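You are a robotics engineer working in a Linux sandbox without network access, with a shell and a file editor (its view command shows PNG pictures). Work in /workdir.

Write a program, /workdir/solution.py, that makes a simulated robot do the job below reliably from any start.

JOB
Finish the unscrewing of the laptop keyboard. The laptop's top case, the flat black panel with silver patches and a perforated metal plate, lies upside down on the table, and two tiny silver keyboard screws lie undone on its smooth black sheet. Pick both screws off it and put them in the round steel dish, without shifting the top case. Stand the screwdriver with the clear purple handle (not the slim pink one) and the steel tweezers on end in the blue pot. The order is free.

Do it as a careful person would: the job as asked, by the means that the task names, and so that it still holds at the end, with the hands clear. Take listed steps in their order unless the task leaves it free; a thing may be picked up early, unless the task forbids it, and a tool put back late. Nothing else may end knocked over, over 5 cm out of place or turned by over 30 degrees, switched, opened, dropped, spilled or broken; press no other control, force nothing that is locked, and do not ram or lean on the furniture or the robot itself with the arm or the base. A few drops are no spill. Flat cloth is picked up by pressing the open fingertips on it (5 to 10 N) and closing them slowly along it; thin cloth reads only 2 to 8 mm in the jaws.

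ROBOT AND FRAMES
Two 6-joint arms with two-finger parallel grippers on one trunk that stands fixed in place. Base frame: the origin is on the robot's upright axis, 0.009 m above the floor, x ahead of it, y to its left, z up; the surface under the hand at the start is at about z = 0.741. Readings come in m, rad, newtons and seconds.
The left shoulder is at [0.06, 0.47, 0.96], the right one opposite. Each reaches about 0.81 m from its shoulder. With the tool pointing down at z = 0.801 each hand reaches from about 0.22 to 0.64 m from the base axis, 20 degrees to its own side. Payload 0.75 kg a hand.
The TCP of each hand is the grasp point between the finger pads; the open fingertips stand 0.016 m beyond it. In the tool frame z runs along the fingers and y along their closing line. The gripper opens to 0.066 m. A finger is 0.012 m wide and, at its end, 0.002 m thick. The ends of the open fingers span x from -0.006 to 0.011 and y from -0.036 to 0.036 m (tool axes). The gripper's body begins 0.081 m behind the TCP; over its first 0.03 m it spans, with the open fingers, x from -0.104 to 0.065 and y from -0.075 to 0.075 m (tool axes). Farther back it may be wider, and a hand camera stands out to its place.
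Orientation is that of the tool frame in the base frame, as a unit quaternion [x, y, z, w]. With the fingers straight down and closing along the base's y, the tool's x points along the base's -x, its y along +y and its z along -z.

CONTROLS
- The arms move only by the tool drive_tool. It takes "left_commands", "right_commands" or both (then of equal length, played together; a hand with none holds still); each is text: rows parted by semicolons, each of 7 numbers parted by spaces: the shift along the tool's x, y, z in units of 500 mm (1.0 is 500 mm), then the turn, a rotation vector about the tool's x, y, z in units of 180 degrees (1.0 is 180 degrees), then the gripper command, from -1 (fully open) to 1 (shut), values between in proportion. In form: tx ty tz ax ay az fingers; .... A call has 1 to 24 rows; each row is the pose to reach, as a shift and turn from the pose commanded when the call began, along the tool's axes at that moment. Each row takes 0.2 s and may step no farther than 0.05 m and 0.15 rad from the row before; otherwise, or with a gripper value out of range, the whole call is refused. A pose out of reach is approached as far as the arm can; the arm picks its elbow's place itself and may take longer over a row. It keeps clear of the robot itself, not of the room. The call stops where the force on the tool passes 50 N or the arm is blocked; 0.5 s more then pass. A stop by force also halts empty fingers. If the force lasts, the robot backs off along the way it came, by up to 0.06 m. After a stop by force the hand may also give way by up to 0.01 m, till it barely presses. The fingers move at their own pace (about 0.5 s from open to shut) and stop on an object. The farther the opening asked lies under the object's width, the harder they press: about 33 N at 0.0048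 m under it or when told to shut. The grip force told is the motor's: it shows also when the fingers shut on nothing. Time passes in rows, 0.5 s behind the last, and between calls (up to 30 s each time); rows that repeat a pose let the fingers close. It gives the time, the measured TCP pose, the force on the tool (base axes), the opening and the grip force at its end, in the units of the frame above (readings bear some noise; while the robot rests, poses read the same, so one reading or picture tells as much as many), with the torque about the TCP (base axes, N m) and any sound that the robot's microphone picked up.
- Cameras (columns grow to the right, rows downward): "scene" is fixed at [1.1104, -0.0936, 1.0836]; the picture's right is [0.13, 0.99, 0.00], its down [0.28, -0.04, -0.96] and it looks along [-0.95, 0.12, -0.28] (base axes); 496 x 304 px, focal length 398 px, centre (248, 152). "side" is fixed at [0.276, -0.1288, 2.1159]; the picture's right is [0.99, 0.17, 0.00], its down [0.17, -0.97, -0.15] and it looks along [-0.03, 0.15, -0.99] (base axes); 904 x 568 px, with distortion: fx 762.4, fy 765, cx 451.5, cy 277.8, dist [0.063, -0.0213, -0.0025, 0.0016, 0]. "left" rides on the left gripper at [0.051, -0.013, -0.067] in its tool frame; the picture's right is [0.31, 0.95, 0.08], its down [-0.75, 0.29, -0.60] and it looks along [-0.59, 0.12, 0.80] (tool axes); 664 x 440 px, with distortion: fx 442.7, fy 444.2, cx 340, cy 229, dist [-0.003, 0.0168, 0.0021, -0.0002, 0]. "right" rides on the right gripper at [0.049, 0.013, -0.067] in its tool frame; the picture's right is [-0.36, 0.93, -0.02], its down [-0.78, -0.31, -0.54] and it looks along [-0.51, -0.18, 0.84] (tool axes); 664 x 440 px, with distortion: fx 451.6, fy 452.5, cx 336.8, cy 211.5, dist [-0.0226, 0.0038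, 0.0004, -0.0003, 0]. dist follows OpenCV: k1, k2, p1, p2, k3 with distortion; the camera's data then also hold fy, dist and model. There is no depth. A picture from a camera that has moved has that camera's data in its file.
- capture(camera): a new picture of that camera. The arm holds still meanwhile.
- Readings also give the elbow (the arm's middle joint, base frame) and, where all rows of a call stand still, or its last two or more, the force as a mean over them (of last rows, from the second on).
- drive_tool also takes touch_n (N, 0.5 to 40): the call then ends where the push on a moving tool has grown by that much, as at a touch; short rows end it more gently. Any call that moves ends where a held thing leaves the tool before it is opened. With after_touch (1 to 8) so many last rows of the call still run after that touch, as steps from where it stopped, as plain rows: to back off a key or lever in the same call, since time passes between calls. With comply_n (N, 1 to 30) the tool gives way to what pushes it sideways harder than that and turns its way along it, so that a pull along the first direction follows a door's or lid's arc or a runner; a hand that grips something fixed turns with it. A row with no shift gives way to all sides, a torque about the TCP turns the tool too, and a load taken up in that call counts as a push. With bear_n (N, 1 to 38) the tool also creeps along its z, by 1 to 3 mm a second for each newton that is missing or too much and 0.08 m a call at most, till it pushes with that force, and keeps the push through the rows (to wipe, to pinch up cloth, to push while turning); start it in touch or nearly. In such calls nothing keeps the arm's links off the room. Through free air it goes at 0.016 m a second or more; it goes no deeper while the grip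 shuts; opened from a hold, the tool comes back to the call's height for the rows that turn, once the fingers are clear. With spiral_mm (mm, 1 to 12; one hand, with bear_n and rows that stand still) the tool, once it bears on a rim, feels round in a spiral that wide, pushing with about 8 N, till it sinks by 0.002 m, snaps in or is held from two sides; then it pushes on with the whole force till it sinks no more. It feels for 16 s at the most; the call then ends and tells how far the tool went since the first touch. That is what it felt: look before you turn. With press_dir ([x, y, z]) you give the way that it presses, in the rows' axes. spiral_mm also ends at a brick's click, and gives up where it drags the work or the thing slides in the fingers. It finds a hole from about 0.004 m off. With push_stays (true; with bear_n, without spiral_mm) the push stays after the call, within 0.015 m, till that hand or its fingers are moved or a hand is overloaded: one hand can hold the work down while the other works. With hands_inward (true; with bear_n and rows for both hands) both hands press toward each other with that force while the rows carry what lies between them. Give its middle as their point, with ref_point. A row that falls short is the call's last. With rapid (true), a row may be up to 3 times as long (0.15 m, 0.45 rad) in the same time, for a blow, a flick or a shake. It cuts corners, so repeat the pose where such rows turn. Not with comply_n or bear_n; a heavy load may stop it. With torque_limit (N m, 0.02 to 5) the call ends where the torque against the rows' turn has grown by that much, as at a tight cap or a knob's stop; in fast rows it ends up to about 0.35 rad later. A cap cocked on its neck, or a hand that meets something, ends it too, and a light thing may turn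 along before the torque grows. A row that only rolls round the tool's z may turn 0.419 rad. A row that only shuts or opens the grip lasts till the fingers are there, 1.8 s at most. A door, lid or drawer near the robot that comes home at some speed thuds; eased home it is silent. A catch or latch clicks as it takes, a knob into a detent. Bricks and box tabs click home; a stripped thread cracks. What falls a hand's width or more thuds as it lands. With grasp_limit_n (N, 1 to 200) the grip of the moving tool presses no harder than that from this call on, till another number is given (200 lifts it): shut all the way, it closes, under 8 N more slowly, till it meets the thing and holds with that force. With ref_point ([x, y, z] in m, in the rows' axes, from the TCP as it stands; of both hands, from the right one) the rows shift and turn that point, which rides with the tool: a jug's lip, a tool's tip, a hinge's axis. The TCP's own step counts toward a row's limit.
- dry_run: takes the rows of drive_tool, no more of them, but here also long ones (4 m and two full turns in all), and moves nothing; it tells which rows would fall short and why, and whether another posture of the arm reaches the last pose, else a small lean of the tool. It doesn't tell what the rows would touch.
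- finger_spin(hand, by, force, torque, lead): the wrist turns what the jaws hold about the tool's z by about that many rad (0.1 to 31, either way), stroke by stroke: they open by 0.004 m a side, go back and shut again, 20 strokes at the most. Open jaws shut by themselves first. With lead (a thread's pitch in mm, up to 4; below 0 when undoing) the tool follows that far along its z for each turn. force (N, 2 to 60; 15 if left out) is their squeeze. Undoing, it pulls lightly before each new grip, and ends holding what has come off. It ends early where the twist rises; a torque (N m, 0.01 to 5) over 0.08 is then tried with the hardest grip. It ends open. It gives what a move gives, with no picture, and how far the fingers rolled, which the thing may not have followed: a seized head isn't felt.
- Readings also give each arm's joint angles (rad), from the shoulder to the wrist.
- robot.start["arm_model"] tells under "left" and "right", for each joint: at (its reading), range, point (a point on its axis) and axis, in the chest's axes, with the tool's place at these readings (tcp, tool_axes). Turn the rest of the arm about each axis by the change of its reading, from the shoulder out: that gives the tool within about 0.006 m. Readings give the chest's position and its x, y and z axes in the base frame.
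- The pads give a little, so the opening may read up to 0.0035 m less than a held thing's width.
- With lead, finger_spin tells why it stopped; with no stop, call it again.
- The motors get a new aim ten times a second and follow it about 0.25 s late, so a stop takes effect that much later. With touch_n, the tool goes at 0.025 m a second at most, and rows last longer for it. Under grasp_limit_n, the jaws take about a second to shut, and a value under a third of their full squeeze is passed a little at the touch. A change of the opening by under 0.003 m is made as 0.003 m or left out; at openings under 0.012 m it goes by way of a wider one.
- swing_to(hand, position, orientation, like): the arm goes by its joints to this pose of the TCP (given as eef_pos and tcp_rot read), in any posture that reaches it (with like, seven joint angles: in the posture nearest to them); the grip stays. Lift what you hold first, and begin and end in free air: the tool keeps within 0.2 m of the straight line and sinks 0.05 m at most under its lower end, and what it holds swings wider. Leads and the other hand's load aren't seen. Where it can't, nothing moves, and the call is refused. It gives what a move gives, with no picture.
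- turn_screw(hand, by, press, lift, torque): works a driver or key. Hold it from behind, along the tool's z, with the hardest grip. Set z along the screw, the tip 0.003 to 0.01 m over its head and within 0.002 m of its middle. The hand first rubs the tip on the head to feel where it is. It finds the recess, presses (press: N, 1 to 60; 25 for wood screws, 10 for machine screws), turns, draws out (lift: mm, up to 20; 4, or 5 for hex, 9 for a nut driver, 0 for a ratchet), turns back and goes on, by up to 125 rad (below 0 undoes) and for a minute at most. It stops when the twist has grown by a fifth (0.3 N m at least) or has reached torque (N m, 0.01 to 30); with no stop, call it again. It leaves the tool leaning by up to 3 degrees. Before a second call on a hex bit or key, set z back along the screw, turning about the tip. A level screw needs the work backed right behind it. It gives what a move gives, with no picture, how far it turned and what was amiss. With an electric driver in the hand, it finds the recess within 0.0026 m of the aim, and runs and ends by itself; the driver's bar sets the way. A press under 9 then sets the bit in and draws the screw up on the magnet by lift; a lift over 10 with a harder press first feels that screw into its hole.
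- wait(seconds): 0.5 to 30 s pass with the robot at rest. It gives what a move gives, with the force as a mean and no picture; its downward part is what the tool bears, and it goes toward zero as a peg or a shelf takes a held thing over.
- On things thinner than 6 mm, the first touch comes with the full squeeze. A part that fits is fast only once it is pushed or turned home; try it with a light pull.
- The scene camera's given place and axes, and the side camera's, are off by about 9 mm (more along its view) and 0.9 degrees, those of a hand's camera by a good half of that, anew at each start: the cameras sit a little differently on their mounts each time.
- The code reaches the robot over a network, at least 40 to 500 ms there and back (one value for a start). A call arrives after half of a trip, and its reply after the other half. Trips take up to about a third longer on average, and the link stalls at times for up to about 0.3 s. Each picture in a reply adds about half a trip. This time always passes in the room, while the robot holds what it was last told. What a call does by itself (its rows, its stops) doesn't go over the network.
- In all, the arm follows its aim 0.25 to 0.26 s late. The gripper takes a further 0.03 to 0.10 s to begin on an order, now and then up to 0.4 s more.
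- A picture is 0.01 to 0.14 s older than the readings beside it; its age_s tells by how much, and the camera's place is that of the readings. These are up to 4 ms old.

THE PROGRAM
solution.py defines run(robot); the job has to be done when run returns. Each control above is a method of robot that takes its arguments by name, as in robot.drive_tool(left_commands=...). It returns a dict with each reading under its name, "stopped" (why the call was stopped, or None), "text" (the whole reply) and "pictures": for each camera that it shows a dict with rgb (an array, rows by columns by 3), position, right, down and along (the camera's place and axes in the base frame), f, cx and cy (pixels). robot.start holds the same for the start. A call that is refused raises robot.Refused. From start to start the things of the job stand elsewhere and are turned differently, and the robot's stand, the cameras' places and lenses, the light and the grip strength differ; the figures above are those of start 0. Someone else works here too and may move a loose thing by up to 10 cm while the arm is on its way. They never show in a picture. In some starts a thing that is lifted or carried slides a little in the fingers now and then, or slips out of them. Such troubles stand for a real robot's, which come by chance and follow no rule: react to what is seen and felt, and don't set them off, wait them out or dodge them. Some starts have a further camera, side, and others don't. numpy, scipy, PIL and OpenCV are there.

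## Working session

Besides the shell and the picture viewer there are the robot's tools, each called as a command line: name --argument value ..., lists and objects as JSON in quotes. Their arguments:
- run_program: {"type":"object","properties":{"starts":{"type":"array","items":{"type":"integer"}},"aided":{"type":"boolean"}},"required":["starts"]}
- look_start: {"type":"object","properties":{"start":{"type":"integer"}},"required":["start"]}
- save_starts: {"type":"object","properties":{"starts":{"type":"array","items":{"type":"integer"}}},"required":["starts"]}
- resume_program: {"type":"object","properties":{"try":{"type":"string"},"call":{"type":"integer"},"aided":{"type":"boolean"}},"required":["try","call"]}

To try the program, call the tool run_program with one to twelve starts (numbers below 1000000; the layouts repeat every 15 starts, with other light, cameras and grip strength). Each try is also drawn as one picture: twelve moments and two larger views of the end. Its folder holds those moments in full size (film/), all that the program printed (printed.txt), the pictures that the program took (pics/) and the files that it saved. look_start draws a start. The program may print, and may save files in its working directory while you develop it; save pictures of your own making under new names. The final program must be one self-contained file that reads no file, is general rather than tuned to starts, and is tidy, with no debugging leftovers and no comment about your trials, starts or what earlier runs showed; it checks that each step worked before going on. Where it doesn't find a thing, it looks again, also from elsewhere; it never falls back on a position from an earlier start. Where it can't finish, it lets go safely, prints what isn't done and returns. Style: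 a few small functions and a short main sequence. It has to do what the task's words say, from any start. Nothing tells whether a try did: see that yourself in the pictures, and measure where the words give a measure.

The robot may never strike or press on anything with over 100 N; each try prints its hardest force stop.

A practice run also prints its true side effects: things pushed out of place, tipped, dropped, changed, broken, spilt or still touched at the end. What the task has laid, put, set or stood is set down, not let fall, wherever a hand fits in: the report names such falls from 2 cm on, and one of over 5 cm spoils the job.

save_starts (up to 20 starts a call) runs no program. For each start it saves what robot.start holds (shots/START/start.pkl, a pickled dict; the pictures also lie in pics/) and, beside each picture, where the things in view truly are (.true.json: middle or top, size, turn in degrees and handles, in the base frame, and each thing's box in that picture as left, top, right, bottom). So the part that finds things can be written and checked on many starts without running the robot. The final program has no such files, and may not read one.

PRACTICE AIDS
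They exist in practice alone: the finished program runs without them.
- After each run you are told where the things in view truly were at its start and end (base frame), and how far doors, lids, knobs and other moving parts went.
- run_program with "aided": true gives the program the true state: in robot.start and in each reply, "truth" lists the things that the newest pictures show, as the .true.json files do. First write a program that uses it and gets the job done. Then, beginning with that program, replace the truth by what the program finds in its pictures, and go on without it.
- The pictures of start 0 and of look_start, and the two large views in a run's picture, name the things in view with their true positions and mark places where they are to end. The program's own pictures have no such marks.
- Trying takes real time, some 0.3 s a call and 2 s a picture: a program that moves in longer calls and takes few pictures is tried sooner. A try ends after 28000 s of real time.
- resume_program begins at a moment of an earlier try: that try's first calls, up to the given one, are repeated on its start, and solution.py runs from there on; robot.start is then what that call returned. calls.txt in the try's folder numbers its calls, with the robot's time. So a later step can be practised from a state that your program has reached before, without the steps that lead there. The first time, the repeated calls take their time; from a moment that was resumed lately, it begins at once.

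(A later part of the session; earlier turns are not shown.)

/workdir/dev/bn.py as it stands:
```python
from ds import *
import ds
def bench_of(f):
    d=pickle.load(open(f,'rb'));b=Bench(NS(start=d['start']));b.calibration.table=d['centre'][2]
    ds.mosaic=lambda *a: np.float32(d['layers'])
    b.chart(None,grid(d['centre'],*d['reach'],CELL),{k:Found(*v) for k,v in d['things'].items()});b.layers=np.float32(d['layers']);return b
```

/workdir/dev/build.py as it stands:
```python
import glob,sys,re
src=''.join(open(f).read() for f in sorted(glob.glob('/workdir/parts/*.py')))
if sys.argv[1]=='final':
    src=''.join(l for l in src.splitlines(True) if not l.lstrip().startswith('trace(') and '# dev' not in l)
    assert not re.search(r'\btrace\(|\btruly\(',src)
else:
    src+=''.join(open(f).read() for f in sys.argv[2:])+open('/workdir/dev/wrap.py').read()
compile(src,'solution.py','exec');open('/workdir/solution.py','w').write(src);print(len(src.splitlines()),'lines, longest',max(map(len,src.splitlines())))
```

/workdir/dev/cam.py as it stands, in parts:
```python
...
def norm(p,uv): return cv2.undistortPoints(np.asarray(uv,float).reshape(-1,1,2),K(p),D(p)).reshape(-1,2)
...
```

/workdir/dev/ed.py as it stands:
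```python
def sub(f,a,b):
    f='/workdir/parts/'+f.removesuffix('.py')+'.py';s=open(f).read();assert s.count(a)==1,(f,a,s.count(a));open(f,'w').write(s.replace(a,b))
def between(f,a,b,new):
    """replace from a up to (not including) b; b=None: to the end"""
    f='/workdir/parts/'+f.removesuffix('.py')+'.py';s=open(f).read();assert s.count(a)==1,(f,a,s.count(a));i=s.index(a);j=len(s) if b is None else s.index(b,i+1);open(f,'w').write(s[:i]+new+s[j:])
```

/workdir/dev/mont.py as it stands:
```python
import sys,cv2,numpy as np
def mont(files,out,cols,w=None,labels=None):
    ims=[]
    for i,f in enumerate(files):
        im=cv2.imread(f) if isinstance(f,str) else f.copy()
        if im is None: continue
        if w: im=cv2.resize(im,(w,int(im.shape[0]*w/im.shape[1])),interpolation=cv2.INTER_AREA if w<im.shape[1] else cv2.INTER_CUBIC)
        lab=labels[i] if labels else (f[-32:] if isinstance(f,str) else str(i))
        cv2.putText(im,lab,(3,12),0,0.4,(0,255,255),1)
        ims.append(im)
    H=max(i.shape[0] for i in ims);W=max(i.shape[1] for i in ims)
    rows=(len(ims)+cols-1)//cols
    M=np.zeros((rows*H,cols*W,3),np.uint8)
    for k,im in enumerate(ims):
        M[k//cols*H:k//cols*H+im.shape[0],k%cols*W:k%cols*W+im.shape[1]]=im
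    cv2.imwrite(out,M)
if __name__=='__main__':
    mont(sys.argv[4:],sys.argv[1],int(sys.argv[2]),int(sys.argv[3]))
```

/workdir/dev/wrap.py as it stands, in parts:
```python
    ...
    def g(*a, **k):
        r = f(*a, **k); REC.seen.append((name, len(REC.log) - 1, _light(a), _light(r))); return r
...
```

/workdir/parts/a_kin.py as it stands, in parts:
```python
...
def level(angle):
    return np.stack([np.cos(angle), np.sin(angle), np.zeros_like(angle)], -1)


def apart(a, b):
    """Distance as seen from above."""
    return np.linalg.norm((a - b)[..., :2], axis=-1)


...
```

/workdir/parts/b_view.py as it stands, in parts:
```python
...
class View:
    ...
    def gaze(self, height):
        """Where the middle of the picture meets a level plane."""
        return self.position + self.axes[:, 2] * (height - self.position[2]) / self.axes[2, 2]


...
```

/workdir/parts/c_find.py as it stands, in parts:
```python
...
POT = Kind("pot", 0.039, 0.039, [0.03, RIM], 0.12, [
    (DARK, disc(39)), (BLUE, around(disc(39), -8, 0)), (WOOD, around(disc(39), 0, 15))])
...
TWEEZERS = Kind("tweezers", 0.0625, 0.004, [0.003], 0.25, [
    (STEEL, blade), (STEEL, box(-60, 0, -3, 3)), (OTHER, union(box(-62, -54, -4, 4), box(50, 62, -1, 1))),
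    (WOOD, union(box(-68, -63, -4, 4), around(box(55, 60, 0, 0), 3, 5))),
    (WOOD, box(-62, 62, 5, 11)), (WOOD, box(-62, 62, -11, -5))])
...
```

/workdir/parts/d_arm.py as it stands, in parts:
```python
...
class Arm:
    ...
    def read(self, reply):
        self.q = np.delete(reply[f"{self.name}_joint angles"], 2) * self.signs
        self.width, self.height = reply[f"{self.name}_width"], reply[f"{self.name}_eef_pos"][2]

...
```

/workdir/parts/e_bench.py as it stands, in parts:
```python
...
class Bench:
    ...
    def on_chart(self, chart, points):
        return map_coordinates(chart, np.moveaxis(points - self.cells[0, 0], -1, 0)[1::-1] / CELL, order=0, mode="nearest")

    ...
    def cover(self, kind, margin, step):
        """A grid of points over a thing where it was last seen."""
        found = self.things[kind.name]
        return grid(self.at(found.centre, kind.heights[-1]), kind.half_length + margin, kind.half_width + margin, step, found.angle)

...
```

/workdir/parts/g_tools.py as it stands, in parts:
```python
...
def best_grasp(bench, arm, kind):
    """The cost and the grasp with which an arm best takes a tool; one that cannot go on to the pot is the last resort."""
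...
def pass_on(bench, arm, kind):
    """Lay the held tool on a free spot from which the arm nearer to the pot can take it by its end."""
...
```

```bash
cd /workdir/dev && cat > t45.py <<'EOF'
from bn import *
import ds
class Stop(Exception): pass
def appr(self,*a): raise Stop
Bench.approach=appr
out=[]
ds.trace=lambda *a: out.append(a)
rng=np.random.default_rng(1)
for f in sys.argv[1:]:
    b=bench_of(f);f0=b.things[TWEEZERS.name];res=[]
    for k in range(25):
        for _ in range(200):
            d=rng.uniform(.03,.1)*level(rng.uniform(0,7))*(k>0)
            b.things[TWEEZERS.name]=f0._replace(centre=f0.centre+d)
            if k==0 or b.on_chart(b.to_anything,b.cover(TWEEZERS,0,.01)).min()>.004: break
        arm=min(b.arms,key=lambda a:best_grasp(b,a,TWEEZERS)[0]);c,g=best_grasp(b,arm,TWEEZERS)
        if not g: res.append('draw');continue
        if c<20: res.append('direct');continue
        arm.held=g
        try: pass_on(b,arm,TWEEZERS)
        except Stop: res.append('%d/%.1f/%.1f'%(out[-1][3]*1000,out[-1][4],out[-1][5]))
        except Failed: res.append('FAIL(%d)'%(g.hanging*1000))
        arm.held=None
    print(f,*res)
EOF
time python3 t45.py ch/029_start133.pkl ch/022_start103.pkl ch/023_start109.pkl ch/029_start124.pkl
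```

```text
ch/029_start133.pkl 36/0.0/1.3 37/0.0/1.2 36/0.0/1.2 draw 36/0.0/1.4 36/0.0/1.2 36/0.0/1.2 36/0.0/1.3 draw 36/0.0/1.3 36/0.0/1.3 draw draw 36/0.0/1.4 draw 36/0.0/1.2 draw draw 36/0.0/1.3 36/0.0/1.2 35/0.0/1.5 36/0.0/1.4 draw draw draw
ch/022_start103.pkl direct direct direct direct direct direct direct direct direct direct direct direct direct direct direct direct direct direct direct direct direct direct direct direct direct
ch/023_start109.pkl direct direct direct direct direct direct direct direct direct direct direct direct direct direct direct direct direct direct direct direct direct direct direct direct direct
ch/029_start124.pkl direct direct direct direct direct direct direct direct direct direct direct direct direct direct direct direct direct direct direct direct direct direct direct direct direct
real	6m28.421s
user	6m27.864s
sys	0m0.092s
```

```bash
cd /workdir && python3 dev/build.py final && cp solution.py final_v2.py && grep -n -E "trace|truly|# dev|open\(|pickle|truth|print" solution.py; python3 -m pyflakes solution.py 2>&1 | head; free -m; df -h /workdir | tail -1
```

```text
1082 lines, longest 137
95:    """Where the fingertips truly are at these joint readings, and how the hand is turned."""
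1055:        print(f"{name}: {trouble}")
1082:    print("Not done: " + ", ".join(step[0] for step in steps) if steps else "Done.")
python3.13: No module named pyflakes
               total        used        free      shared  buff/cache   available
Mem:            3984         336        3489          13         391        3648
Swap:              0           0           0
/dev/vda        252G   14G   68G  18% /
```

run_program --starts '[150,151,152,153,154,155,156,157]'

```text
start 150: the program ran to its end; ended at 610 s after 334 calls; force stops 0; side effects: none; picture: runs/030_start150/film.png
truly, at the start (base frame, m): steel screw dish middle [0.303, 0.1, 0.752], turned -54.0 degrees; clear purple screwdriver middle [0.244, 0.242, 0.746], turned -50.0 degrees; blue tool pot middle [0.48, 0.105, 0.784], turned -110.0 degrees; steel tweezers middle [0.521, -0.175, 0.742], turned -3.0 degrees; touchpad ribbon end middle [0.4, -0.108, 0.756], turned to -0.0 degrees (shut 0.0, open 80.0); keyboard ribbon end middle [0.43, -0.177, 0.762], turned to -0.0 degrees (shut 0.0, open 80.0); old laptop keyboard middle [0.336, -0.203, 0.744], turned -84.0 degrees; keyboard ribbon fold middle [0.415, -0.181, 0.757], turned to -1.6 degrees (shut 0.0, open 80.0); touchpad ribbon fold middle [0.389, -0.127, 0.751], turned to -0.0 degrees (shut 0.0, open 80.0); keyboard ribbon root middle [0.405, -0.184, 0.752], turned to -1.8 degrees (shut 0.0, open 80.0); laptop top case middle [0.343, -0.201, 0.745], turned -84.0 degrees; silver foil tape middle [0.371, -0.22, 0.747], turned to -0.0 degrees (shut 0.0, open 150.0); touchpad ribbon root middle [0.402, -0.152, 0.749], turned to -0.5 degrees (shut 0.0, open 80.0); right laptop speaker middle [0.579, 0.163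, 0.748], turned -91.0 degrees; tweezer leaf middle [0.516, -0.175, 0.746], turned to -0.0 degrees (shut 0.0, open 3.0); left laptop speaker middle [0.588, 0.283, 0.748], turned -91.0 degrees
truly, at the end (base frame, m): steel screw dish middle [0.295, 0.101, 0.752], turned -57.0 degrees; clear purple screwdriver middle [0.481, 0.097, 0.798], turned 119.0 degrees; blue tool pot middle [0.48, 0.105, 0.784], turned -110.0 degrees; steel tweezers middle [0.485, 0.108, 0.794], turned -128.0 degrees
truly, parts that move: touchpad ribbon end turns from 0 (shut) to 80 (open) degrees: -0 at the start, -0.1 to -0 on the way, -0.1 at the end; keyboard ribbon end turns from 0 (shut) to 80 (open) degrees: -0 at the start, -0.3 to -0 on the way, -0.3 at the end; keyboard ribbon fold turns from 0 (shut) to 80 (open) degrees: -1.6 at the start, -2.4 to -1.6 on the way, -2.4 at the end; touchpad ribbon fold turns from 0 (shut) to 80 (open) degrees: -0 at the start, -0.5 to -0 on the way, -0.5 at the end; keyboard ribbon root turns from 0 (shut) to 80 (open) degrees: -1.8 at the start, -2.5 to -1.8 on the way, -2.5 at the end; silver foil tape turns from 0 (shut) to 150 (open) degrees: -0 at the start, -0 to -0 on the way, -0 at the end; touchpad ribbon root turns from 0 (shut) to 80 (open) degrees: -0.5 at the start, -1.1 to -0.5 on the way, -1.1 at the end; tweezer leaf turns from 0 (shut) to 3 (open) degrees: -0 at the start, -0 to 0.5 on the way, -0 at the end
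Done.

start 151: the program ran to its end; ended at 458 s after 338 calls; force stops 0; side effects: none; picture: runs/030_start151/film.png
truly, at the start (base frame, m): steel screw dish middle [0.272, 0.087, 0.759], turned 16.0 degrees; clear purple screwdriver middle [0.416, 0.321, 0.752], turned -19.0 degrees; blue tool pot middle [0.465, 0.079, 0.79], turned 78.0 degrees; steel tweezers middle [0.617, -0.159, 0.748], turned 14.0 degrees; old laptop keyboard middle [0.342, -0.19, 0.75], turned -90.0 degrees; touchpad ribbon fold middle [0.403, -0.121, 0.758], turned to -0.0 degrees (shut 0.0, open 80.0); touchpad ribbon end middle [0.416, -0.103, 0.762], turned to -0.0 degrees (shut 0.0, open 80.0); laptop top case middle [0.349, -0.189, 0.751], turned -90.0 degrees; touchpad ribbon root middle [0.413, -0.147, 0.755], turned to -0.5 degrees (shut 0.0, open 80.0); keyboard ribbon fold middle [0.423, -0.178, 0.763], turned to -1.6 degrees (shut 0.0, open 80.0); keyboard ribbon root middle [0.412, -0.18, 0.759], turned to -1.8 degrees (shut 0.0, open 80.0); silver foil tape middle [0.374, -0.211, 0.753], turned to -0.0 degrees (shut 0.0, open 150.0); keyboard ribbon end middle [0.438, -0.175, 0.769], turned to -0.0 degrees (shut 0.0, open 80.0); right laptop speaker middle [0.57, 0.239, 0.754], turned -121.0 degrees; hard drive middle [0.612, 0.184, 0.754], turned -121.0 degrees
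truly, at the end (base frame, m): steel screw dish middle [0.272, 0.086, 0.759], turned 16.0 degrees; clear purple screwdriver middle [0.468, 0.068, 0.805], turned 150.0 degrees; blue tool pot middle [0.465, 0.079, 0.79], turned 78.0 degrees; steel tweezers middle [0.474, 0.086, 0.801], turned -123.0 degrees
truly, parts that move: touchpad ribbon fold turns from 0 (shut) to 80 (open) degrees: -0 at the start, -0.3 to -0 on the way, -0.3 at the end; touchpad ribbon end turns from 0 (shut) to 80 (open) degrees: -0 at the start, -0 to -0 on the way, -0 at the end; touchpad ribbon root turns from 0 (shut) to 80 (open) degrees: -0.5 at the start, -0.8 to -0.5 on the way, -0.8 at the end; keyboard ribbon fold turns from 0 (shut) to 80 (open) degrees: -1.6 at the start, -2.1 to -1.6 on the way, -2.1 at the end; keyboard ribbon root turns from 0 (shut) to 80 (open) degrees: -1.8 at the start, -2.3 to -1.8 on the way, -2.3 at the end; silver foil tape turns from 0 (shut) to 150 (open) degrees: -0 at the start, -0 to -0 on the way, -0 at the end; keyboard ribbon end turns from 0 (shut) to 80 (open) degrees: -0 at the start, -0.2 to -0 on the way, -0.2 at the end; laptop screen lid turns from 0 (shut) to 130 (open) degrees: 94.2 at the start, 94.2 to 94.2 on the way, 94.2 at the end
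Done.

start 152: the program ran to its end; ended at 490 s after 365 calls; force stops 0; side effects: none; picture: runs/030_start152/film.png
truly, at the start (base frame, m): steel screw dish middle [0.364, 0.03, 0.755], turned -113.0 degrees; clear purple screwdriver middle [0.387, 0.295, 0.749], turned 56.0 degrees; blue tool pot middle [0.428, 0.16, 0.786], turned 129.0 degrees; steel tweezers middle [0.523, -0.023, 0.744], turned -5.0 degrees; touchpad ribbon end middle [0.408, -0.135, 0.759], turned to -0.0 degrees (shut 0.0, open 80.0); touchpad ribbon fold middle [0.394, -0.152, 0.754], turned to -0.0 degrees (shut 0.0, open 80.0); keyboard ribbon end middle [0.426, -0.209, 0.765], turned to -0.0 degrees (shut 0.0, open 80.0); keyboard ribbon fold middle [0.411, -0.211, 0.76], turned to -1.6 degrees (shut 0.0, open 80.0); touchpad ribbon root middle [0.402, -0.179, 0.752], turned to -0.5 degrees (shut 0.0, open 80.0); old laptop keyboard middle [0.329, -0.218, 0.747], turned -93.0 degrees; keyboard ribbon root middle [0.4, -0.212, 0.755], turned to -1.8 degrees (shut 0.0, open 80.0); laptop top case middle [0.336, -0.218, 0.748], turned -93.0 degrees; silver foil tape middle [0.361, -0.241, 0.75], turned to -0.0 degrees (shut 0.0, open 150.0); tweezer leaf middle [0.518, -0.022, 0.749], turned to -0.0 degrees (shut 0.0, open 3.0)
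truly, at the end (base frame, m): keyboard screw middle [0.363, 0.019, 0.749], turned -89.0 degrees; steel screw dish middle [0.364, 0.03, 0.755], turned -113.0 degrees; keyboard screw middle [0.364, 0.043, 0.749], turned 20.0 degrees; clear purple screwdriver middle [0.419, 0.161, 0.801], turned -41.0 degrees; blue tool pot middle [0.428, 0.16, 0.786], turned 129.0 degrees; steel tweezers middle [0.436, 0.153, 0.797], turned 134.0 degrees
truly, parts that move: touchpad ribbon end turns from 0 (shut) to 80 (open) degrees: -0 at the start, -0 to -0 on the way, -0 at the end; touchpad ribbon fold turns from 0 (shut) to 80 (open) degrees: -0 at the start, -0.2 to -0 on the way, -0.2 at the end; keyboard ribbon end turns from 0 (shut) to 80 (open) degrees: -0 at the start, -0.1 to -0 on the way, -0.1 at the end; keyboard ribbon fold turns from 0 (shut) to 80 (open) degrees: -1.6 at the start, -2 to -1.6 on the way, -2 at the end; touchpad ribbon root turns from 0 (shut) to 80 (open) degrees: -0.5 at the start, -0.8 to -0.5 on the way, -0.8 at the end; keyboard ribbon root turns from 0 (shut) to 80 (open) degrees: -1.8 at the start, -2.1 to -1.8 on the way, -2.1 at the end; silver foil tape turns from 0 (shut) to 150 (open) degrees: -0 at the start, -0 to -0 on the way, -0 at the end; tweezer leaf turns from 0 (shut) to 3 (open) degrees: -0 at the start, -0 to 0.6 on the way, -0 at the end
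tweezers into the pot: the tool has been moved
Done.

start 153: the program ran to its end; ended at 539 s after 306 calls; force stops 0; side effects: none; picture: runs/030_start153/film.png
truly, at the start (base frame, m): steel screw dish middle [0.26, -0.882, 0.771], turned -68.0 degrees; clear purple screwdriver middle [0.393, -0.708, 0.765], turned 106.0 degrees; blue tool pot middle [0.426, -0.911, 0.802], turned 160.0 degrees; steel tweezers middle [0.196, -1.054, 0.76], turned -41.0 degrees; old laptop keyboard middle [0.007, -0.803, 0.763], turned -174.0 degrees; touchpad ribbon fold middle [0.082, -0.856, 0.77], turned to -0.0 degrees (shut 0.0, open 80.0); touchpad ribbon end middle [0.101, -0.867, 0.775], turned to -0.0 degrees (shut 0.0, open 80.0); laptop top case middle [0.009, -0.809, 0.764], turned -174.0 degrees; keyboard ribbon fold middle [0.027, -0.882, 0.776], turned to -1.6 degrees (shut 0.0, open 80.0); keyboard ribbon end middle [0.031, -0.896, 0.781], turned to -0.0 degrees (shut 0.0, open 80.0); touchpad ribbon root middle [0.057, -0.868, 0.768], turned to -0.5 degrees (shut 0.0, open 80.0); keyboard ribbon root middle [0.025, -0.871, 0.771], turned to -1.8 degrees (shut 0.0, open 80.0); silver foil tape middle [-0.011, -0.837, 0.766], turned to -0.0 degrees (shut 0.0, open 150.0)
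truly, at the end (base frame, m): steel screw dish middle [0.257, -0.881, 0.771], turned -68.0 degrees; clear purple screwdriver middle [0.436, -0.914, 0.817], turned 120.0 degrees; blue tool pot middle [0.426, -0.911, 0.802], turned 160.0 degrees; steel tweezers middle [0.424, -0.918, 0.813], turned 122.0 degrees
truly, parts that move: touchpad ribbon fold turns from 0 (shut) to 80 (open) degrees: -0 at the start, -0.5 to -0 on the way, -0.5 at the end; touchpad ribbon end turns from 0 (shut) to 80 (open) degrees: -0 at the start, -0 to -0 on the way, -0 at the end; keyboard ribbon fold turns from 0 (shut) to 80 (open) degrees: -1.6 at the start, -2.4 to -1.6 on the way, -2.4 at the end; keyboard ribbon end turns from 0 (shut) to 80 (open) degrees: -0 at the start, -0.3 to -0 on the way, -0.3 at the end; touchpad ribbon root turns from 0 (shut) to 80 (open) degrees: -0.5 at the start, -1.1 to -0.5 on the way, -1.1 at the end; keyboard ribbon root turns from 0 (shut) to 80 (open) degrees: -1.8 at the start, -2.6 to -1.8 on the way, -2.6 at the end; silver foil tape turns from 0 (shut) to 150 (open) degrees: -0 at the start, -0 to -0 on the way, -0 at the end; tweezer leaf turns from 0 (shut) to 3 (open) degrees: -0 at the start, -0 to 0.2 on the way, -0 at the end
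Done.

start 154: the program ran to its end; ended at 450 s after 330 calls; force stops 0; side effects: none; picture: runs/030_start154/film.png
truly, at the start (base frame, m): steel screw dish middle [0.266, 0.066, 0.766], turned 175.0 degrees; clear purple screwdriver middle [0.374, 0.363, 0.76], turned 61.0 degrees; blue tool pot middle [0.48, 0.212, 0.797], turned -105.0 degrees; steel tweezers middle [0.523, -0.124, 0.755], turned 26.0 degrees; keyboard ribbon end middle [0.412, -0.151, 0.776], turned to -0.0 degrees (shut 0.0, open 80.0); touchpad ribbon end middle [0.389, -0.079, 0.77], turned to -0.0 degrees (shut 0.0, open 80.0); touchpad ribbon fold middle [0.376, -0.097, 0.765], turned to -0.0 degrees (shut 0.0, open 80.0); keyboard ribbon fold middle [0.397, -0.154, 0.771], turned to -1.6 degrees (shut 0.0, open 80.0); keyboard ribbon root middle [0.387, -0.156, 0.766], turned to -1.8 degrees (shut 0.0, open 80.0); touchpad ribbon root middle [0.387, -0.123, 0.763], turned to -0.5 degrees (shut 0.0, open 80.0); laptop top case middle [0.324, -0.166, 0.759], turned -89.0 degrees; silver foil tape middle [0.349, -0.188, 0.761], turned to -0.0 degrees (shut 0.0, open 150.0); old laptop keyboard middle [0.316, -0.167, 0.758], turned -89.0 degrees; tweezer leaf middle [0.518, -0.126, 0.76], turned to -0.0 degrees (shut 0.0, open 3.0); yellow-capped precision screwdriver middle [0.662, -0.053, 0.76], turned -7.0 degrees; left laptop speaker middle [0.571, 0.256, 0.761], turned -71.0 degrees
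truly, at the end (base frame, m): steel screw dish middle [0.266, 0.066, 0.766], turned 175.0 degrees; clear purple screwdriver middle [0.479, 0.223, 0.812], turned -41.0 degrees; blue tool pot middle [0.48, 0.212, 0.797], turned -105.0 degrees; steel tweezers middle [0.474, 0.208, 0.811], turned 63.0 degrees; tweezer leaf middle [0.471, 0.202, 0.812], turned to -0.0 degrees (shut 0.0, open 3.0)
truly, parts that move: keyboard ribbon end turns from 0 (shut) to 80 (open) degrees: -0 at the start, -0.2 to -0 on the way, -0.2 at the end; touchpad ribbon end turns from 0 (shut) to 80 (open) degrees: -0 at the start, -0.1 to -0 on the way, -0.1 at the end; touchpad ribbon fold turns from 0 (shut) to 80 (open) degrees: -0 at the start, -0.4 to -0 on the way, -0.4 at the end; keyboard ribbon fold turns from 0 (shut) to 80 (open) degrees: -1.6 at the start, -2.2 to -1.6 on the way, -2.2 at the end; keyboard ribbon root turns from 0 (shut) to 80 (open) degrees: -1.8 at the start, -2.3 to -1.8 on the way, -2.3 at the end; touchpad ribbon root turns from 0 (shut) to 80 (open) degrees: -0.5 at the start, -0.9 to -0.5 on the way, -0.9 at the end; silver foil tape turns from 0 (shut) to 150 (open) degrees: -0 at the start, -0 to -0 on the way, -0 at the end; tweezer leaf turns from 0 (shut) to 3 (open) degrees: -0 at the start, -0 to 0.2 on the way, -0 at the end
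Done.

start 155: the program ran to its end; ended at 585 s after 411 calls; force stops 1, the hardest at 51 N; side effects: none; picture: runs/030_start155/film.png
truly, at the start (base frame, m): steel screw dish middle [0.269, 0.144, 0.756], turned 170.0 degrees; clear purple screwdriver middle [0.287, 0.361, 0.75], turned 59.0 degrees; blue tool pot middle [0.466, 0.137, 0.787], turned 172.0 degrees; steel tweezers middle [0.536, 0.002, 0.745], turned 25.0 degrees; right laptop speaker middle [0.554, 0.283, 0.751], turned -97.0 degrees; old laptop keyboard middle [0.343, -0.117, 0.748], turned -85.0 degrees; touchpad ribbon fold middle [0.397, -0.043, 0.755], turned to -0.0 degrees (shut 0.0, open 80.0); touchpad ribbon end middle [0.409, -0.024, 0.76], turned to -0.0 degrees (shut 0.0, open 80.0); laptop top case middle [0.35, -0.116, 0.749], turned -85.0 degrees; left laptop speaker middle [0.575, 0.401, 0.751], turned -97.0 degrees; touchpad ribbon root middle [0.41, -0.068, 0.753], turned to -0.5 degrees (shut 0.0, open 80.0); keyboard ribbon fold middle [0.422, -0.098, 0.761], turned to -1.6 degrees (shut 0.0, open 80.0); keyboard ribbon end middle [0.437, -0.095, 0.766], turned to -0.0 degrees (shut 0.0, open 80.0); keyboard ribbon root middle [0.412, -0.101, 0.756], turned to -1.8 degrees (shut 0.0, open 80.0); silver foil tape middle [0.377, -0.136, 0.751], turned to -0.0 degrees (shut 0.0, open 150.0); memory module middle [0.611, 0.377, 0.752], turned -97.0 degrees
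truly, at the end (base frame, m): keyboard screw middle [0.269, 0.155, 0.75], turned 83.0 degrees; steel screw dish middle [0.27, 0.142, 0.756], turned 170.0 degrees; clear purple screwdriver middle [0.47, 0.128, 0.802], turned 145.0 degrees; blue tool pot middle [0.466, 0.137, 0.787], turned 172.0 degrees; steel tweezers middle [0.472, 0.14, 0.798], turned -129.0 degrees
truly, parts that move: touchpad ribbon fold turns from 0 (shut) to 80 (open) degrees: -0 at the start, -0.4 to -0 on the way, -0.4 at the end; touchpad ribbon end turns from 0 (shut) to 80 (open) degrees: -0 at the start, -0.1 to -0 on the way, -0.1 at the end; touchpad ribbon root turns from 0 (shut) to 80 (open) degrees: -0.5 at the start, -1 to -0.5 on the way, -1 at the end; keyboard ribbon fold turns from 0 (shut) to 80 (open) degrees: -1.6 at the start, -2.2 to 5.6 on the way, 5.6 at the end; keyboard ribbon end turns from 0 (shut) to 80 (open) degrees: -0 at the start, -0.6 to -0 on the way, -0.6 at the end; keyboard ribbon root turns from 0 (shut) to 80 (open) degrees: -1.8 at the start, -9.9 to -1.8 on the way, -9.9 at the end; silver foil tape turns from 0 (shut) to 150 (open) degrees: -0 at the start, -0 to -0 on the way, -0 at the end; laptop screen lid turns from 0 (shut) to 130 (open) degrees: 94.2 at the start, 94.2 to 94.2 on the way, 94.2 at the end
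tweezers into the pot: stopped in row 7 (right hand): the held thing left the tool; the commanded pose is now the measured one
tweezers into the pot: stopped in row 7 (right hand): the held thing left the tool; the commanded pose is now the measured one
tweezers into the pot: the tool has been moved
tweezers into the pot: stopped (right hand): the force on the tool passed its limit at 51 N (the readings are from after the stop); the commanded pose is now the measured one
Done.

start 156: the program ran to its end; ended at 424 s after 324 calls; force stops 0; side effects: none; picture: runs/030_start156/film.png
truly, at the start (base frame, m): steel screw dish middle [0.469, -0.595, 0.769], turned -99.0 degrees; clear purple screwdriver middle [0.726, -0.58, 0.763], turned -21.0 degrees; blue tool pot middle [0.511, -0.768, 0.801], turned 94.0 degrees
truly, at the end (base frame, m): steel screw dish middle [0.469, -0.595, 0.769], turned -99.0 degrees; clear purple screwdriver middle [0.507, -0.759, 0.816], turned -27.0 degrees; blue tool pot middle [0.512, -0.768, 0.801], turned 94.0 degrees; steel tweezers middle [0.514, -0.774, 0.811], turned 134.0 degrees
truly, parts that move: touchpad ribbon end turns from 0 (shut) to 80 (open) degrees: -0 at the start, -0.1 to -0 on the way, -0.1 at the end; touchpad ribbon fold turns from 0 (shut) to 80 (open) degrees: -0 at the start, -0.3 to -0 on the way, -0.3 at the end; touchpad ribbon root turns from 0 (shut) to 80 (open) degrees: -0.5 at the start, -0.9 to -0.5 on the way, -0.9 at the end; keyboard ribbon end turns from 0 (shut) to 80 (open) degrees: -0 at the start, -0.2 to -0 on the way, -0.2 at the end; keyboard ribbon fold turns from 0 (shut) to 80 (open) degrees: -1.6 at the start, -2.1 to -1.6 on the way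, -2.1 at the end; keyboard ribbon root turns from 0 (shut) to 80 (open) degrees: -1.8 at the start, -2.3 to -1.8 on the way, -2.3 at the end; silver foil tape turns from 0 (shut) to 150 (open) degrees: -0 at the start, -0 to -0 on the way, -0 at the end; tweezer leaf turns from 0 (shut) to 3 (open) degrees: -0 at the start, -0 to 0.3 on the way, -0 at the end
Done.

start 157: the program ran to its end; ended at 501 s after 335 calls; force stops 0; side effects: none; picture: runs/030_start157/film.png
truly, at the start (base frame, m): steel screw dish middle [0.266, 0.159, 0.753], turned -142.0 degrees; clear purple screwdriver middle [0.321, 0.322, 0.747], turned -30.0 degrees; blue tool pot middle [0.453, 0.174, 0.784], turned -37.0 degrees; steel tweezers middle [0.548, 0.019, 0.742], turned 77.0 degrees; touchpad ribbon end middle [0.404, -0.038, 0.756], turned to -0.0 degrees (shut 0.0, open 80.0); touchpad ribbon fold middle [0.392, -0.056, 0.752], turned to -0.0 degrees (shut 0.0, open 80.0); keyboard ribbon end middle [0.43, -0.109, 0.763], turned to -0.0 degrees (shut 0.0, open 80.0); keyboard ribbon fold middle [0.416, -0.112, 0.758], turned to -1.6 degrees (shut 0.0, open 80.0); touchpad ribbon root middle [0.404, -0.082, 0.75], turned to -0.5 degrees (shut 0.0, open 80.0); keyboard ribbon root middle [0.405, -0.115, 0.753], turned to -1.8 degrees (shut 0.0, open 80.0); laptop top case middle [0.343, -0.128, 0.746], turned -87.0 degrees; old laptop keyboard middle [0.336, -0.129, 0.745], turned -87.0 degrees; silver foil tape middle [0.369, -0.148, 0.748], turned to -0.0 degrees (shut 0.0, open 150.0); tweezer leaf middle [0.547, 0.014, 0.747], turned to -0.0 degrees (shut 0.0, open 3.0); right laptop speaker middle [0.535, 0.326, 0.748], turned -127.0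 degrees; hard drive middle [0.572, 0.267, 0.748], turned -127.0 degrees
truly, at the end (base frame, m): keyboard screw middle [0.27, 0.143, 0.747], turned 126.0 degrees; steel screw dish middle [0.267, 0.155, 0.753], turned -141.0 degrees; clear purple screwdriver middle [0.461, 0.174, 0.799], turned 155.0 degrees; blue tool pot middle [0.453, 0.174, 0.784], turned -37.0 degrees; steel tweezers middle [0.442, 0.155, 0.806], turned 57.0 degrees
truly, parts that move: touchpad ribbon end turns from 0 (shut) to 80 (open) degrees: -0 at the start, -0 to -0 on the way, -0 at the end; touchpad ribbon fold turns from 0 (shut) to 80 (open) degrees: -0 at the start, -0.2 to -0 on the way, -0.2 at the end; keyboard ribbon end turns from 0 (shut) to 80 (open) degrees: -0 at the start, -0.3 to -0 on the way, -0.3 at the end; keyboard ribbon fold turns from 0 (shut) to 80 (open) degrees: -1.6 at the start, -2.4 to -1.6 on the way, -2.4 at the end; touchpad ribbon root turns from 0 (shut) to 80 (open) degrees: -0.5 at the start, -0.7 to -0.5 on the way, -0.7 at the end; keyboard ribbon root turns from 0 (shut) to 80 (open) degrees: -1.8 at the start, -2.5 to -1.8 on the way, -2.5 at the end; silver foil tape turns from 0 (shut) to 150 (open) degrees: -0 at the start, -0 to -0 on the way, -0 at the end; tweezer leaf turns from 0 (shut) to 3 (open) degrees: -0 at the start, -0 to -0 on the way, -0 at the end
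Done.
```

```bash
cd /workdir/dev; python3 t38.py 030; cat t38.py; sed -n 215,345p ../runs/030_start155/calls.txt | cut -c1-170; ls ../runs/030_start155 ../runs/030_start155/pics | head -150 | tr '\n' ' '
```

```text
"""end pictures of pot and dish for runs without the wrapper"""
from ds import *
import json
def jview(f):
    c=json.load(open(f));v=View.__new__(View);v.rgb=cv2.imread(f[:-4]+'png')[...,::-1].copy();v.focal=np.array([c['f'],c.get('fy',c['f'])]);v.middle=np.array([c['cx'],c['cy']]);v.dist=c.get('dist',np.zeros(5))
    v.position=np.array(c['position']);v.axes=np.column_stack([c['right'],c['down'],c['along']]);m=np.ones((440,664),np.uint8);m[330:,:60]=0;m[300:,620:]=0;v.clear=lambda w=None:m;return v
A=[];B=[];la=[];lb=[]
for d in sorted(glob.glob('/workdir/runs/%s*'%sys.argv[1])):
    F=sorted(glob.glob(d+'/pics/*_[lr]*t.json'),key=lambda f:-int(os.path.basename(f).split('_')[0]))
    for k,o,l in ((POT,A,la),(DISH,B,lb)):
        for f in F:
            v=jview(f);r=find(k,[v],v.gaze(.75),.25)
            if r.score>(.3 if k is POT else .6) and np.linalg.norm(r.centre-v.position)<.42: break
        o.append(v.sample(grid(r.centre+Z*(RIM if k is POT else .004),*[.1 if k is POT else .05]*2,.001 if k is POT else .0005),v.rgb)[0][::-1,:,::-1]);l.append(d.split('start')[-1]+' '+os.path.basename(f)[:-5])
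mont(A+B,'/workdir/v/m.png',len(A),labels=la+lb)
215 272.6 s swing_to
216 274.3 s swing_to
217 275.7 s wait
218 275.8 s capture
219 279.0 s swing_to
220 280.3 s wait
221 280.4 s capture
222 282.4 s swing_to
223 283.8 s wait
224 283.9 s capture
225 289.7 s drive_tool
226 292.6 s swing_to
227 295.4 s swing_to
228 296.3 s swing_to
229 297.6 s wait
230 300.0 s drive_tool
231 300.2 s capture
232 301.2 s drive_tool
233 302.0 s drive_tool
234 302.9 s drive_tool
235 303.7 s drive_tool
236 304.5 s drive_tool
237 305.4 s drive_tool
238 306.2 s drive_tool
239 307.0 s drive_tool
240 307.8 s drive_tool
241 308.7 s drive_tool
242 309.5 s drive_tool
243 310.3 s drive_tool
244 312.4 s drive_tool
245 315.1 s drive_tool
246 317.5 s drive_tool
247 319.6 s drive_tool
248 323.0 s drive_tool
249 324.6 s swing_to
250 325.9 s wait
251 326.0 s capture
252 327.9 s swing_to
253 329.3 s wait
254 329.4 s capture
255 335.5 s drive_tool
256 338.7 s swing_to
257 340.0 s wait
258 342.4 s drive_tool
259 342.6 s capture
260 343.5 s drive_tool
261 344.3 s drive_tool
262 345.1 s drive_tool
263 346.0 s drive_tool
264 346.8 s drive_tool
265 347.6 s drive_tool
266 348.5 s drive_tool
267 349.3 s drive_tool
268 350.1 s drive_tool
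269 350.9 s drive_tool
270 351.8 s drive_tool
271 352.6 s drive_tool
272 354.6 s drive_tool
273 356.9 s drive_tool
274 359.0 s drive_tool
275 361.0 s drive_tool
276 364.4 s drive_tool
277 366.7 s swing_to
278 368.0 s wait
279 368.1 s capture
280 370.1 s swing_to
281 371.5 s wait
282 371.6 s capture
283 377.5 s drive_tool
284 380.2 s swing_to
285 382.6 s swing_to
286 383.6 s swing_to
287 384.9 s wait
288 387.3 s drive_tool
289 387.4 s capture
290 389.6 s drive_tool
291 393.4 s drive_tool
292 394.8 s swing_to
293 396.1 s wait
294 396.3 s capture
295 398.1 s swing_to
296 399.5 s wait
297 399.6 s capture
298 404.2 s swing_to
299 407.6 s swing_to
300 408.9 s wait
301 409.0 s capture
302 411.2 s swing_to
303 412.6 s wait
304 412.7 s capture
305 417.2 s swing_to
306 418.5 s wait
307 418.6 s capture
308 426.2 s drive_tool
309 428.0 s swing_to
310 428.9 s swing_to
311 430.2 s wait
312 432.6 s drive_tool
313 432.8 s capture
314 433.7 s drive_tool
315 434.5 s drive_tool
316 435.4 s drive_tool
317 436.2 s drive_tool
318 437.0 s drive_tool
319 437.9 s drive_tool
320 438.7 s drive_tool
321 439.5 s drive_tool
322 440.4 s drive_tool
323 441.2 s drive_tool
324 442.0 s drive_tool
325 442.8 s drive_tool
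326 443.7 s drive_tool
327 445.7 s drive_tool
328 447.7 s drive_tool
329 448.8 s swing_to
330 453.6 s drive_tool
331 458.2 s drive_tool
332 459.1 s swing_to
333 460.5 s wait
334 462.7 s drive_tool
335 462.8 s capture
336 465.1 s drive_tool
337 465.2 s capture
338 468.6 s drive_tool
339 468.7 s capture
340 471.2 s drive_tool
341 474.3 s drive_tool
342 476.3 s drive_tool
343 479.1 s swing_to
344 480.4 s wait
345 480.5 s capture
../runs/030_start155: calls.txt film film.png pics printed.txt solution.py  ../runs/030_start155/pics: 000_left.json 000_left.png 000_right.json 000_right.png 000_scene.json 000_scene.png 000_side.json 000_side.png 008_left.json 008_left.png 012_left.json 012_left.png 015_left.json 015_left.png 019_left.json 019_left.png 022_left.json 022_left.png 026_left.json 026_left.png 029_left.json 029_left.png 033_left.json 033_left.png 036_left.json 036_left.png 040_left.json 040_left.png 043_left.json 043_left.png 047_left.json 047_left.png 050_left.json 050_left.png 054_left.json 054_left.png 057_left.json 057_left.png 061_left.json 061_left.png 069_right.json 069_right.png 073_right.json 073_right.png 076_right.json 076_right.png 080_right.json 080_right.png 083_right.json 083_right.png 087_right.json 087_right.png 090_right.json 090_right.png 094_right.json 094_right.png 097_right.json 097_right.png 101_right.json 101_right.png 104_right.json 104_right.png 109_right.json 109_right.png 113_right.json 113_right.png 116_right.json 116_right.png 120_right.json 120_right.png 129_right.json 129_right.png 158_scene.json 158_scene.png 178_right.json 178_right.png 181_right.json 181_right.png 184_right.json 184_right.png 188_right.json 188_right.png 191_right.json 191_right.png 198_right.json 198_right.png 226_scene.json 226_scene.png 247_right.json 247_right.png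 250_right.json 250_right.png 254_right.json 254_right.png 262_right.json 262_right.png 283_right.json 283_right.png 286_right.json 286_right.png 292_right.json 292_right.png 313_right.json 313_right.png 316_right.json 316_right.png 324_right.json 324_right.png 329_right.json 329_right.png 333_right.json 333_right.png 337_right.json 337_right.png 340_right.json 340_right.png 343_right.json 343_right.png 350_right.json 350_right.png 374_scene.json 374_scene.png 376_scene.json 376_scene.png 378_scene.json 378_scene.png 384_right.json 384_right.png 391_left.json 391_left.png 395_left.json 395_left.png 405_left.json 405_left.png 437_scene.json 437_scene.png 439_scene.json 439_scene.png 441_scene.json 441_scene.png 449_left.json 
```

View /workdir/v/m.png

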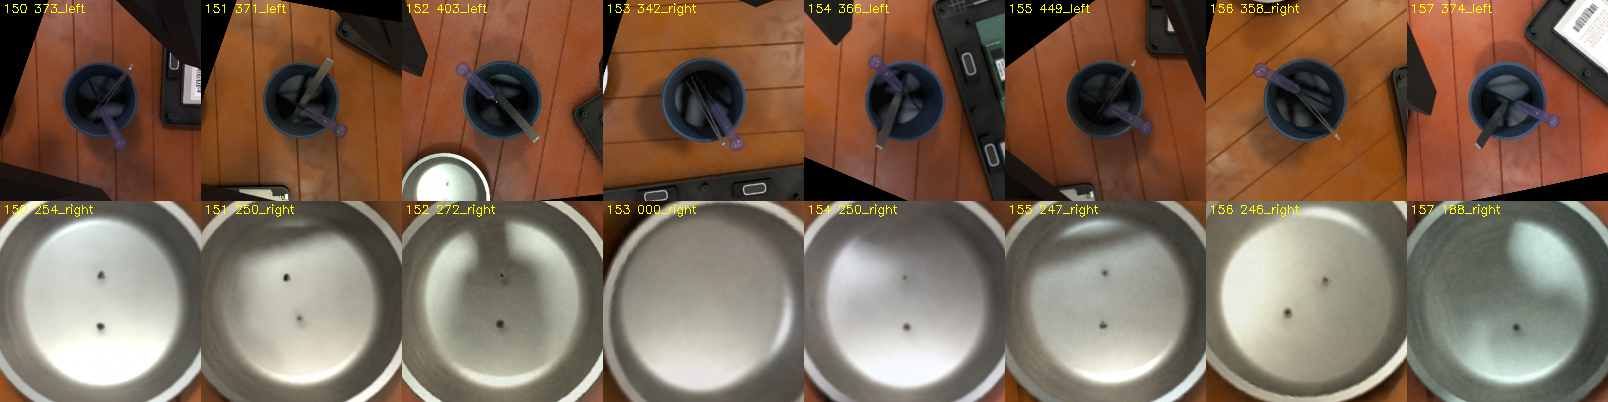

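```bash
cd /workdir/dev && ls ../runs/030_start153/pics | grep png | tr '\n' ' ' | tail -c 500; echo; ls ../runs/030_start157/pics | grep png | tr '\n' ' ' | tail -c 500; cat > t46.py <<'EOF'
from ds import *
d='/workdir/runs/030_start155/pics/'
N=[254,262,283,286,292,313,316,324,329,333,337,340,343,350,384]
mont([cv2.resize(cv2.imread(d+'%d_right.png'%n),None,fx=.6,fy=.6,interpolation=cv2.INTER_AREA) for n in N],'/workdir/v/m.png',4,labels=[str(n) for n in N])
EOF
python3 t46.py
```

```text
right.png 058_right.png 062_right.png 065_right.png 069_right.png 073_right.png 076_right.png 080_right.png 085_right.png 089_right.png 093_right.png 096_right.png 106_right.png 138_scene.png 159_right.png 162_right.png 166_right.png 169_right.png 173_right.png 182_right.png 215_scene.png 235_right.png 240_right.png 244_right.png 251_right.png 278_scene.png 280_scene.png 282_scene.png 289_right.png 293_right.png 296_right.png 305_right.png 330_scene.png 332_scene.png 334_scene.png 342_right.png 
t.png 074_right.png 078_right.png 082_right.png 085_right.png 089_right.png 093_right.png 096_right.png 100_right.png 108_left.png 111_left.png 115_left.png 118_left.png 125_left.png 157_scene.png 181_left.png 188_right.png 191_right.png 194_right.png 198_right.png 209_right.png 240_scene.png 260_right.png 263_right.png 266_right.png 273_right.png 298_scene.png 300_scene.png 302_scene.png 308_right.png 315_left.png 320_left.png 328_left.png 360_scene.png 362_scene.png 364_scene.png 374_left.png 
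```

View /workdir/v/m.png

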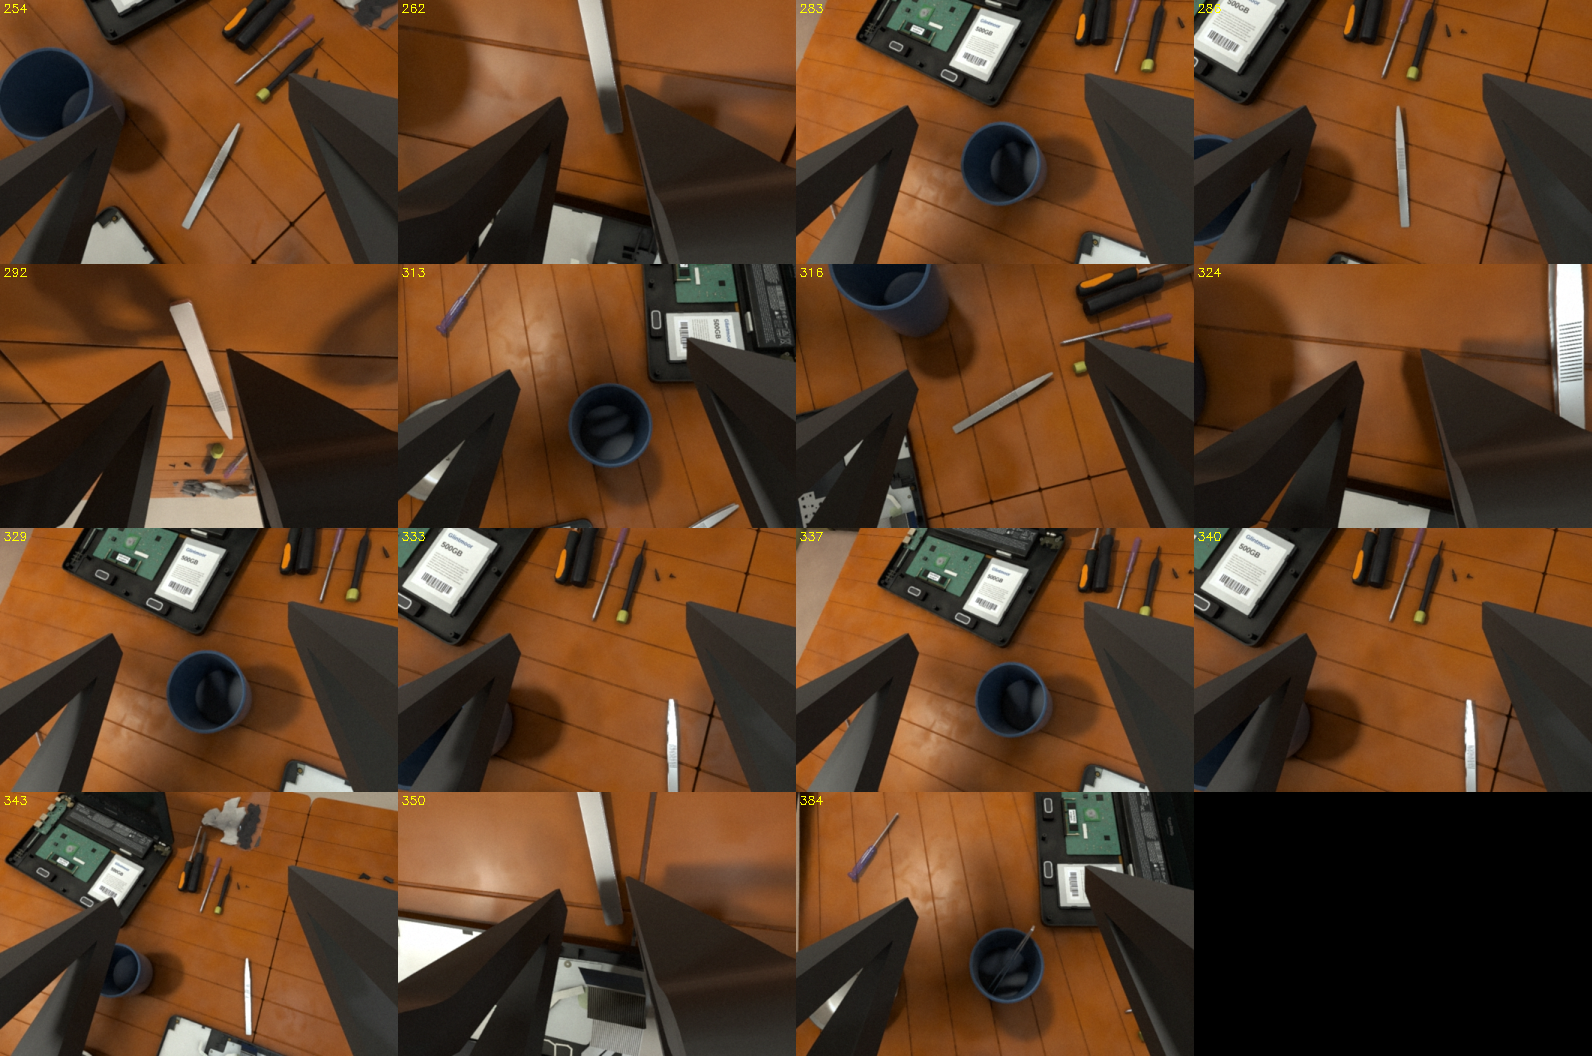

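```bash
cd /workdir/dev && python3 - <<'EOF'
from ed import *
s=open('t38.py').read()
s=s.replace("r.score>(.3 if k is POT else .6) and np.linalg.norm(r.centre-v.position)<.42","r.score>(.3 if k is POT else .42) and np.linalg.norm(r.centre-v.position)<.42 and apart(r.centre,v.gaze(.75))<.1")
open('t38.py','w').write(s)
EOF
python3 t38.py 030; cat wrap.py | head -80; cat ../runs/030_start155/pics/343_right.json | tr -d ' \n'; echo; cat ../runs/030_start155/pics/350_right.json | tr -d ' \n'
```

```text
# ---- development wrapper ----
import pickle as _pickle, traceback as _tb, time as _time
np.set_printoptions(precision=4, suppress=True, linewidth=170)
def trace(*a): print('%.0f/%d' % (REC.t, len(REC.log) - 1), *[np.round(x, 2 if np.max(np.abs(x), initial=0) < 20 else 1) if isinstance(x, (np.ndarray, float, np.floating)) else x for x in a])
def truly(kind):
    if kind == 'screw': return ' '.join('<%d %d %.1f t%s>' % (*np.multiply(t['centre'], 1000), t.get('tilt')) for t in REC.screws)
    t = REC.T.get({'top case': 'laptop top case', 'dish': 'steel screw dish', 'pot': 'blue tool pot', 'screwdriver': 'clear purple screwdriver', 'tweezers': 'steel tweezers'}[kind.name])
    return '<%d %d %d y%s t%s z%s>' % (*np.round(np.multiply(t['centre'], 1000)), t.get('yaw'), t.get('tilt'), t.get('foot_top_z')) if t else ''
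def _light(x):
    if isinstance(x, View): return ('View', REC.ids[id(x.rgb)][0], x.arm.name, x.arm.bracket.copy(), {k: v for k, v in x.__dict__.items() if k in ('q', 'width', 'focal', 'middle', 'dist', 'mount', 'mount_axes', 'position', 'axes')})
    if isinstance(x, Kind): return ('Kind', x.name)
    if isinstance(x, (list, tuple)): return [_light(y) for y in x]
    return None if callable(x) else x
def _watch(name):
    f = globals()[name]
    def g(*a, **k):
        r = f(*a, **k); REC.seen.append((name, len(REC.log) - 1, _light(a), _light(r))); return r
    globals()[name] = g
for _n in ('specks', 'find', 'describe'):
    if _n in globals(): _watch(_n)
def note(name, *a): REC.seen.append((name, len(REC.log) - 1, _light(a), None))
class _Rec:
    def __init__(s, robot):
        s._r = robot; s.start = robot.start; s.Refused = robot.Refused; s.log = []; s.seen = []; s.ids = {}; s.T = {}; s.screws = []; s.t = 0; s.keep('start', {}, robot.start)
    def keep(s, n, kw, r):
        c = dict(r); c['pictures'] = {k: dict(p, rgb=None) for k, p in r.get('pictures', {}).items()}
        for k, p in r.get('pictures', {}).items():
            c['pictures'][k]['png'] = cv2.imencode('.png', p['rgb'])[1].tobytes(); s.ids[id(p['rgb'])] = len(s.log), p['rgb']
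        s.log.append((n, kw, c)); s.t = r.get('t', s.t)
        for t in r.get('truth', []): s.T[t['name']] = t
        s.screws = [t for t in r.get('truth', []) if t['name'] == 'keyboard screw'] or s.screws
    def __getattr__(s, n):
        def f(**kw):
            try: r = getattr(s._r, n)(**kw)
            except s.Refused as e:
                print('REFUSED', n, str(e)[:300]); raise
            s.keep(n, kw, r)
            if r.get('stopped'): print('STOPPED', len(s.log) - 1, r['stopped'])
            return r
        return f
_run = run
def run(robot):
    global REC
    REC = _Rec(robot); t0 = _time.time()
    try: _run(REC)
    except Exception: print(_tb.format_exc())
    finally:
        _pickle.dump(REC.log, open('log.pkl', 'wb')); _pickle.dump(REC.seen, open('seen.pkl', 'wb'))
    trace('real time', _time.time() - t0, 'cpu', _time.process_time())
    print(' \n' * 1500)
{"position":[0.4948,-0.0134,1.1886],"right":[0.4037,-0.9138,-0.0455],"down":[-0.8872,-0.3789,-0.2632],"along":[0.2233,0.1467,-0.9637],"f":405.7,"cx":330.9,"cy":216.9,"fy":406.5,"dist":[0.0385,-0.0108,-0.001,0.0002,0],"model":"radial","age_s":0.042}
{"position":[0.4894,-0.093,0.8533],"right":[0.1883,-0.9692,-0.1586],"down":[-0.9264,-0.229,0.2988],"along":[-0.3259,0.0907,-0.941],"f":405.7,"cx":330.9,"cy":216.9,"fy":406.5,"dist":[0.0385,-0.0108,-0.001,0.0002,0],"model":"radial","age_s":0.029}
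```

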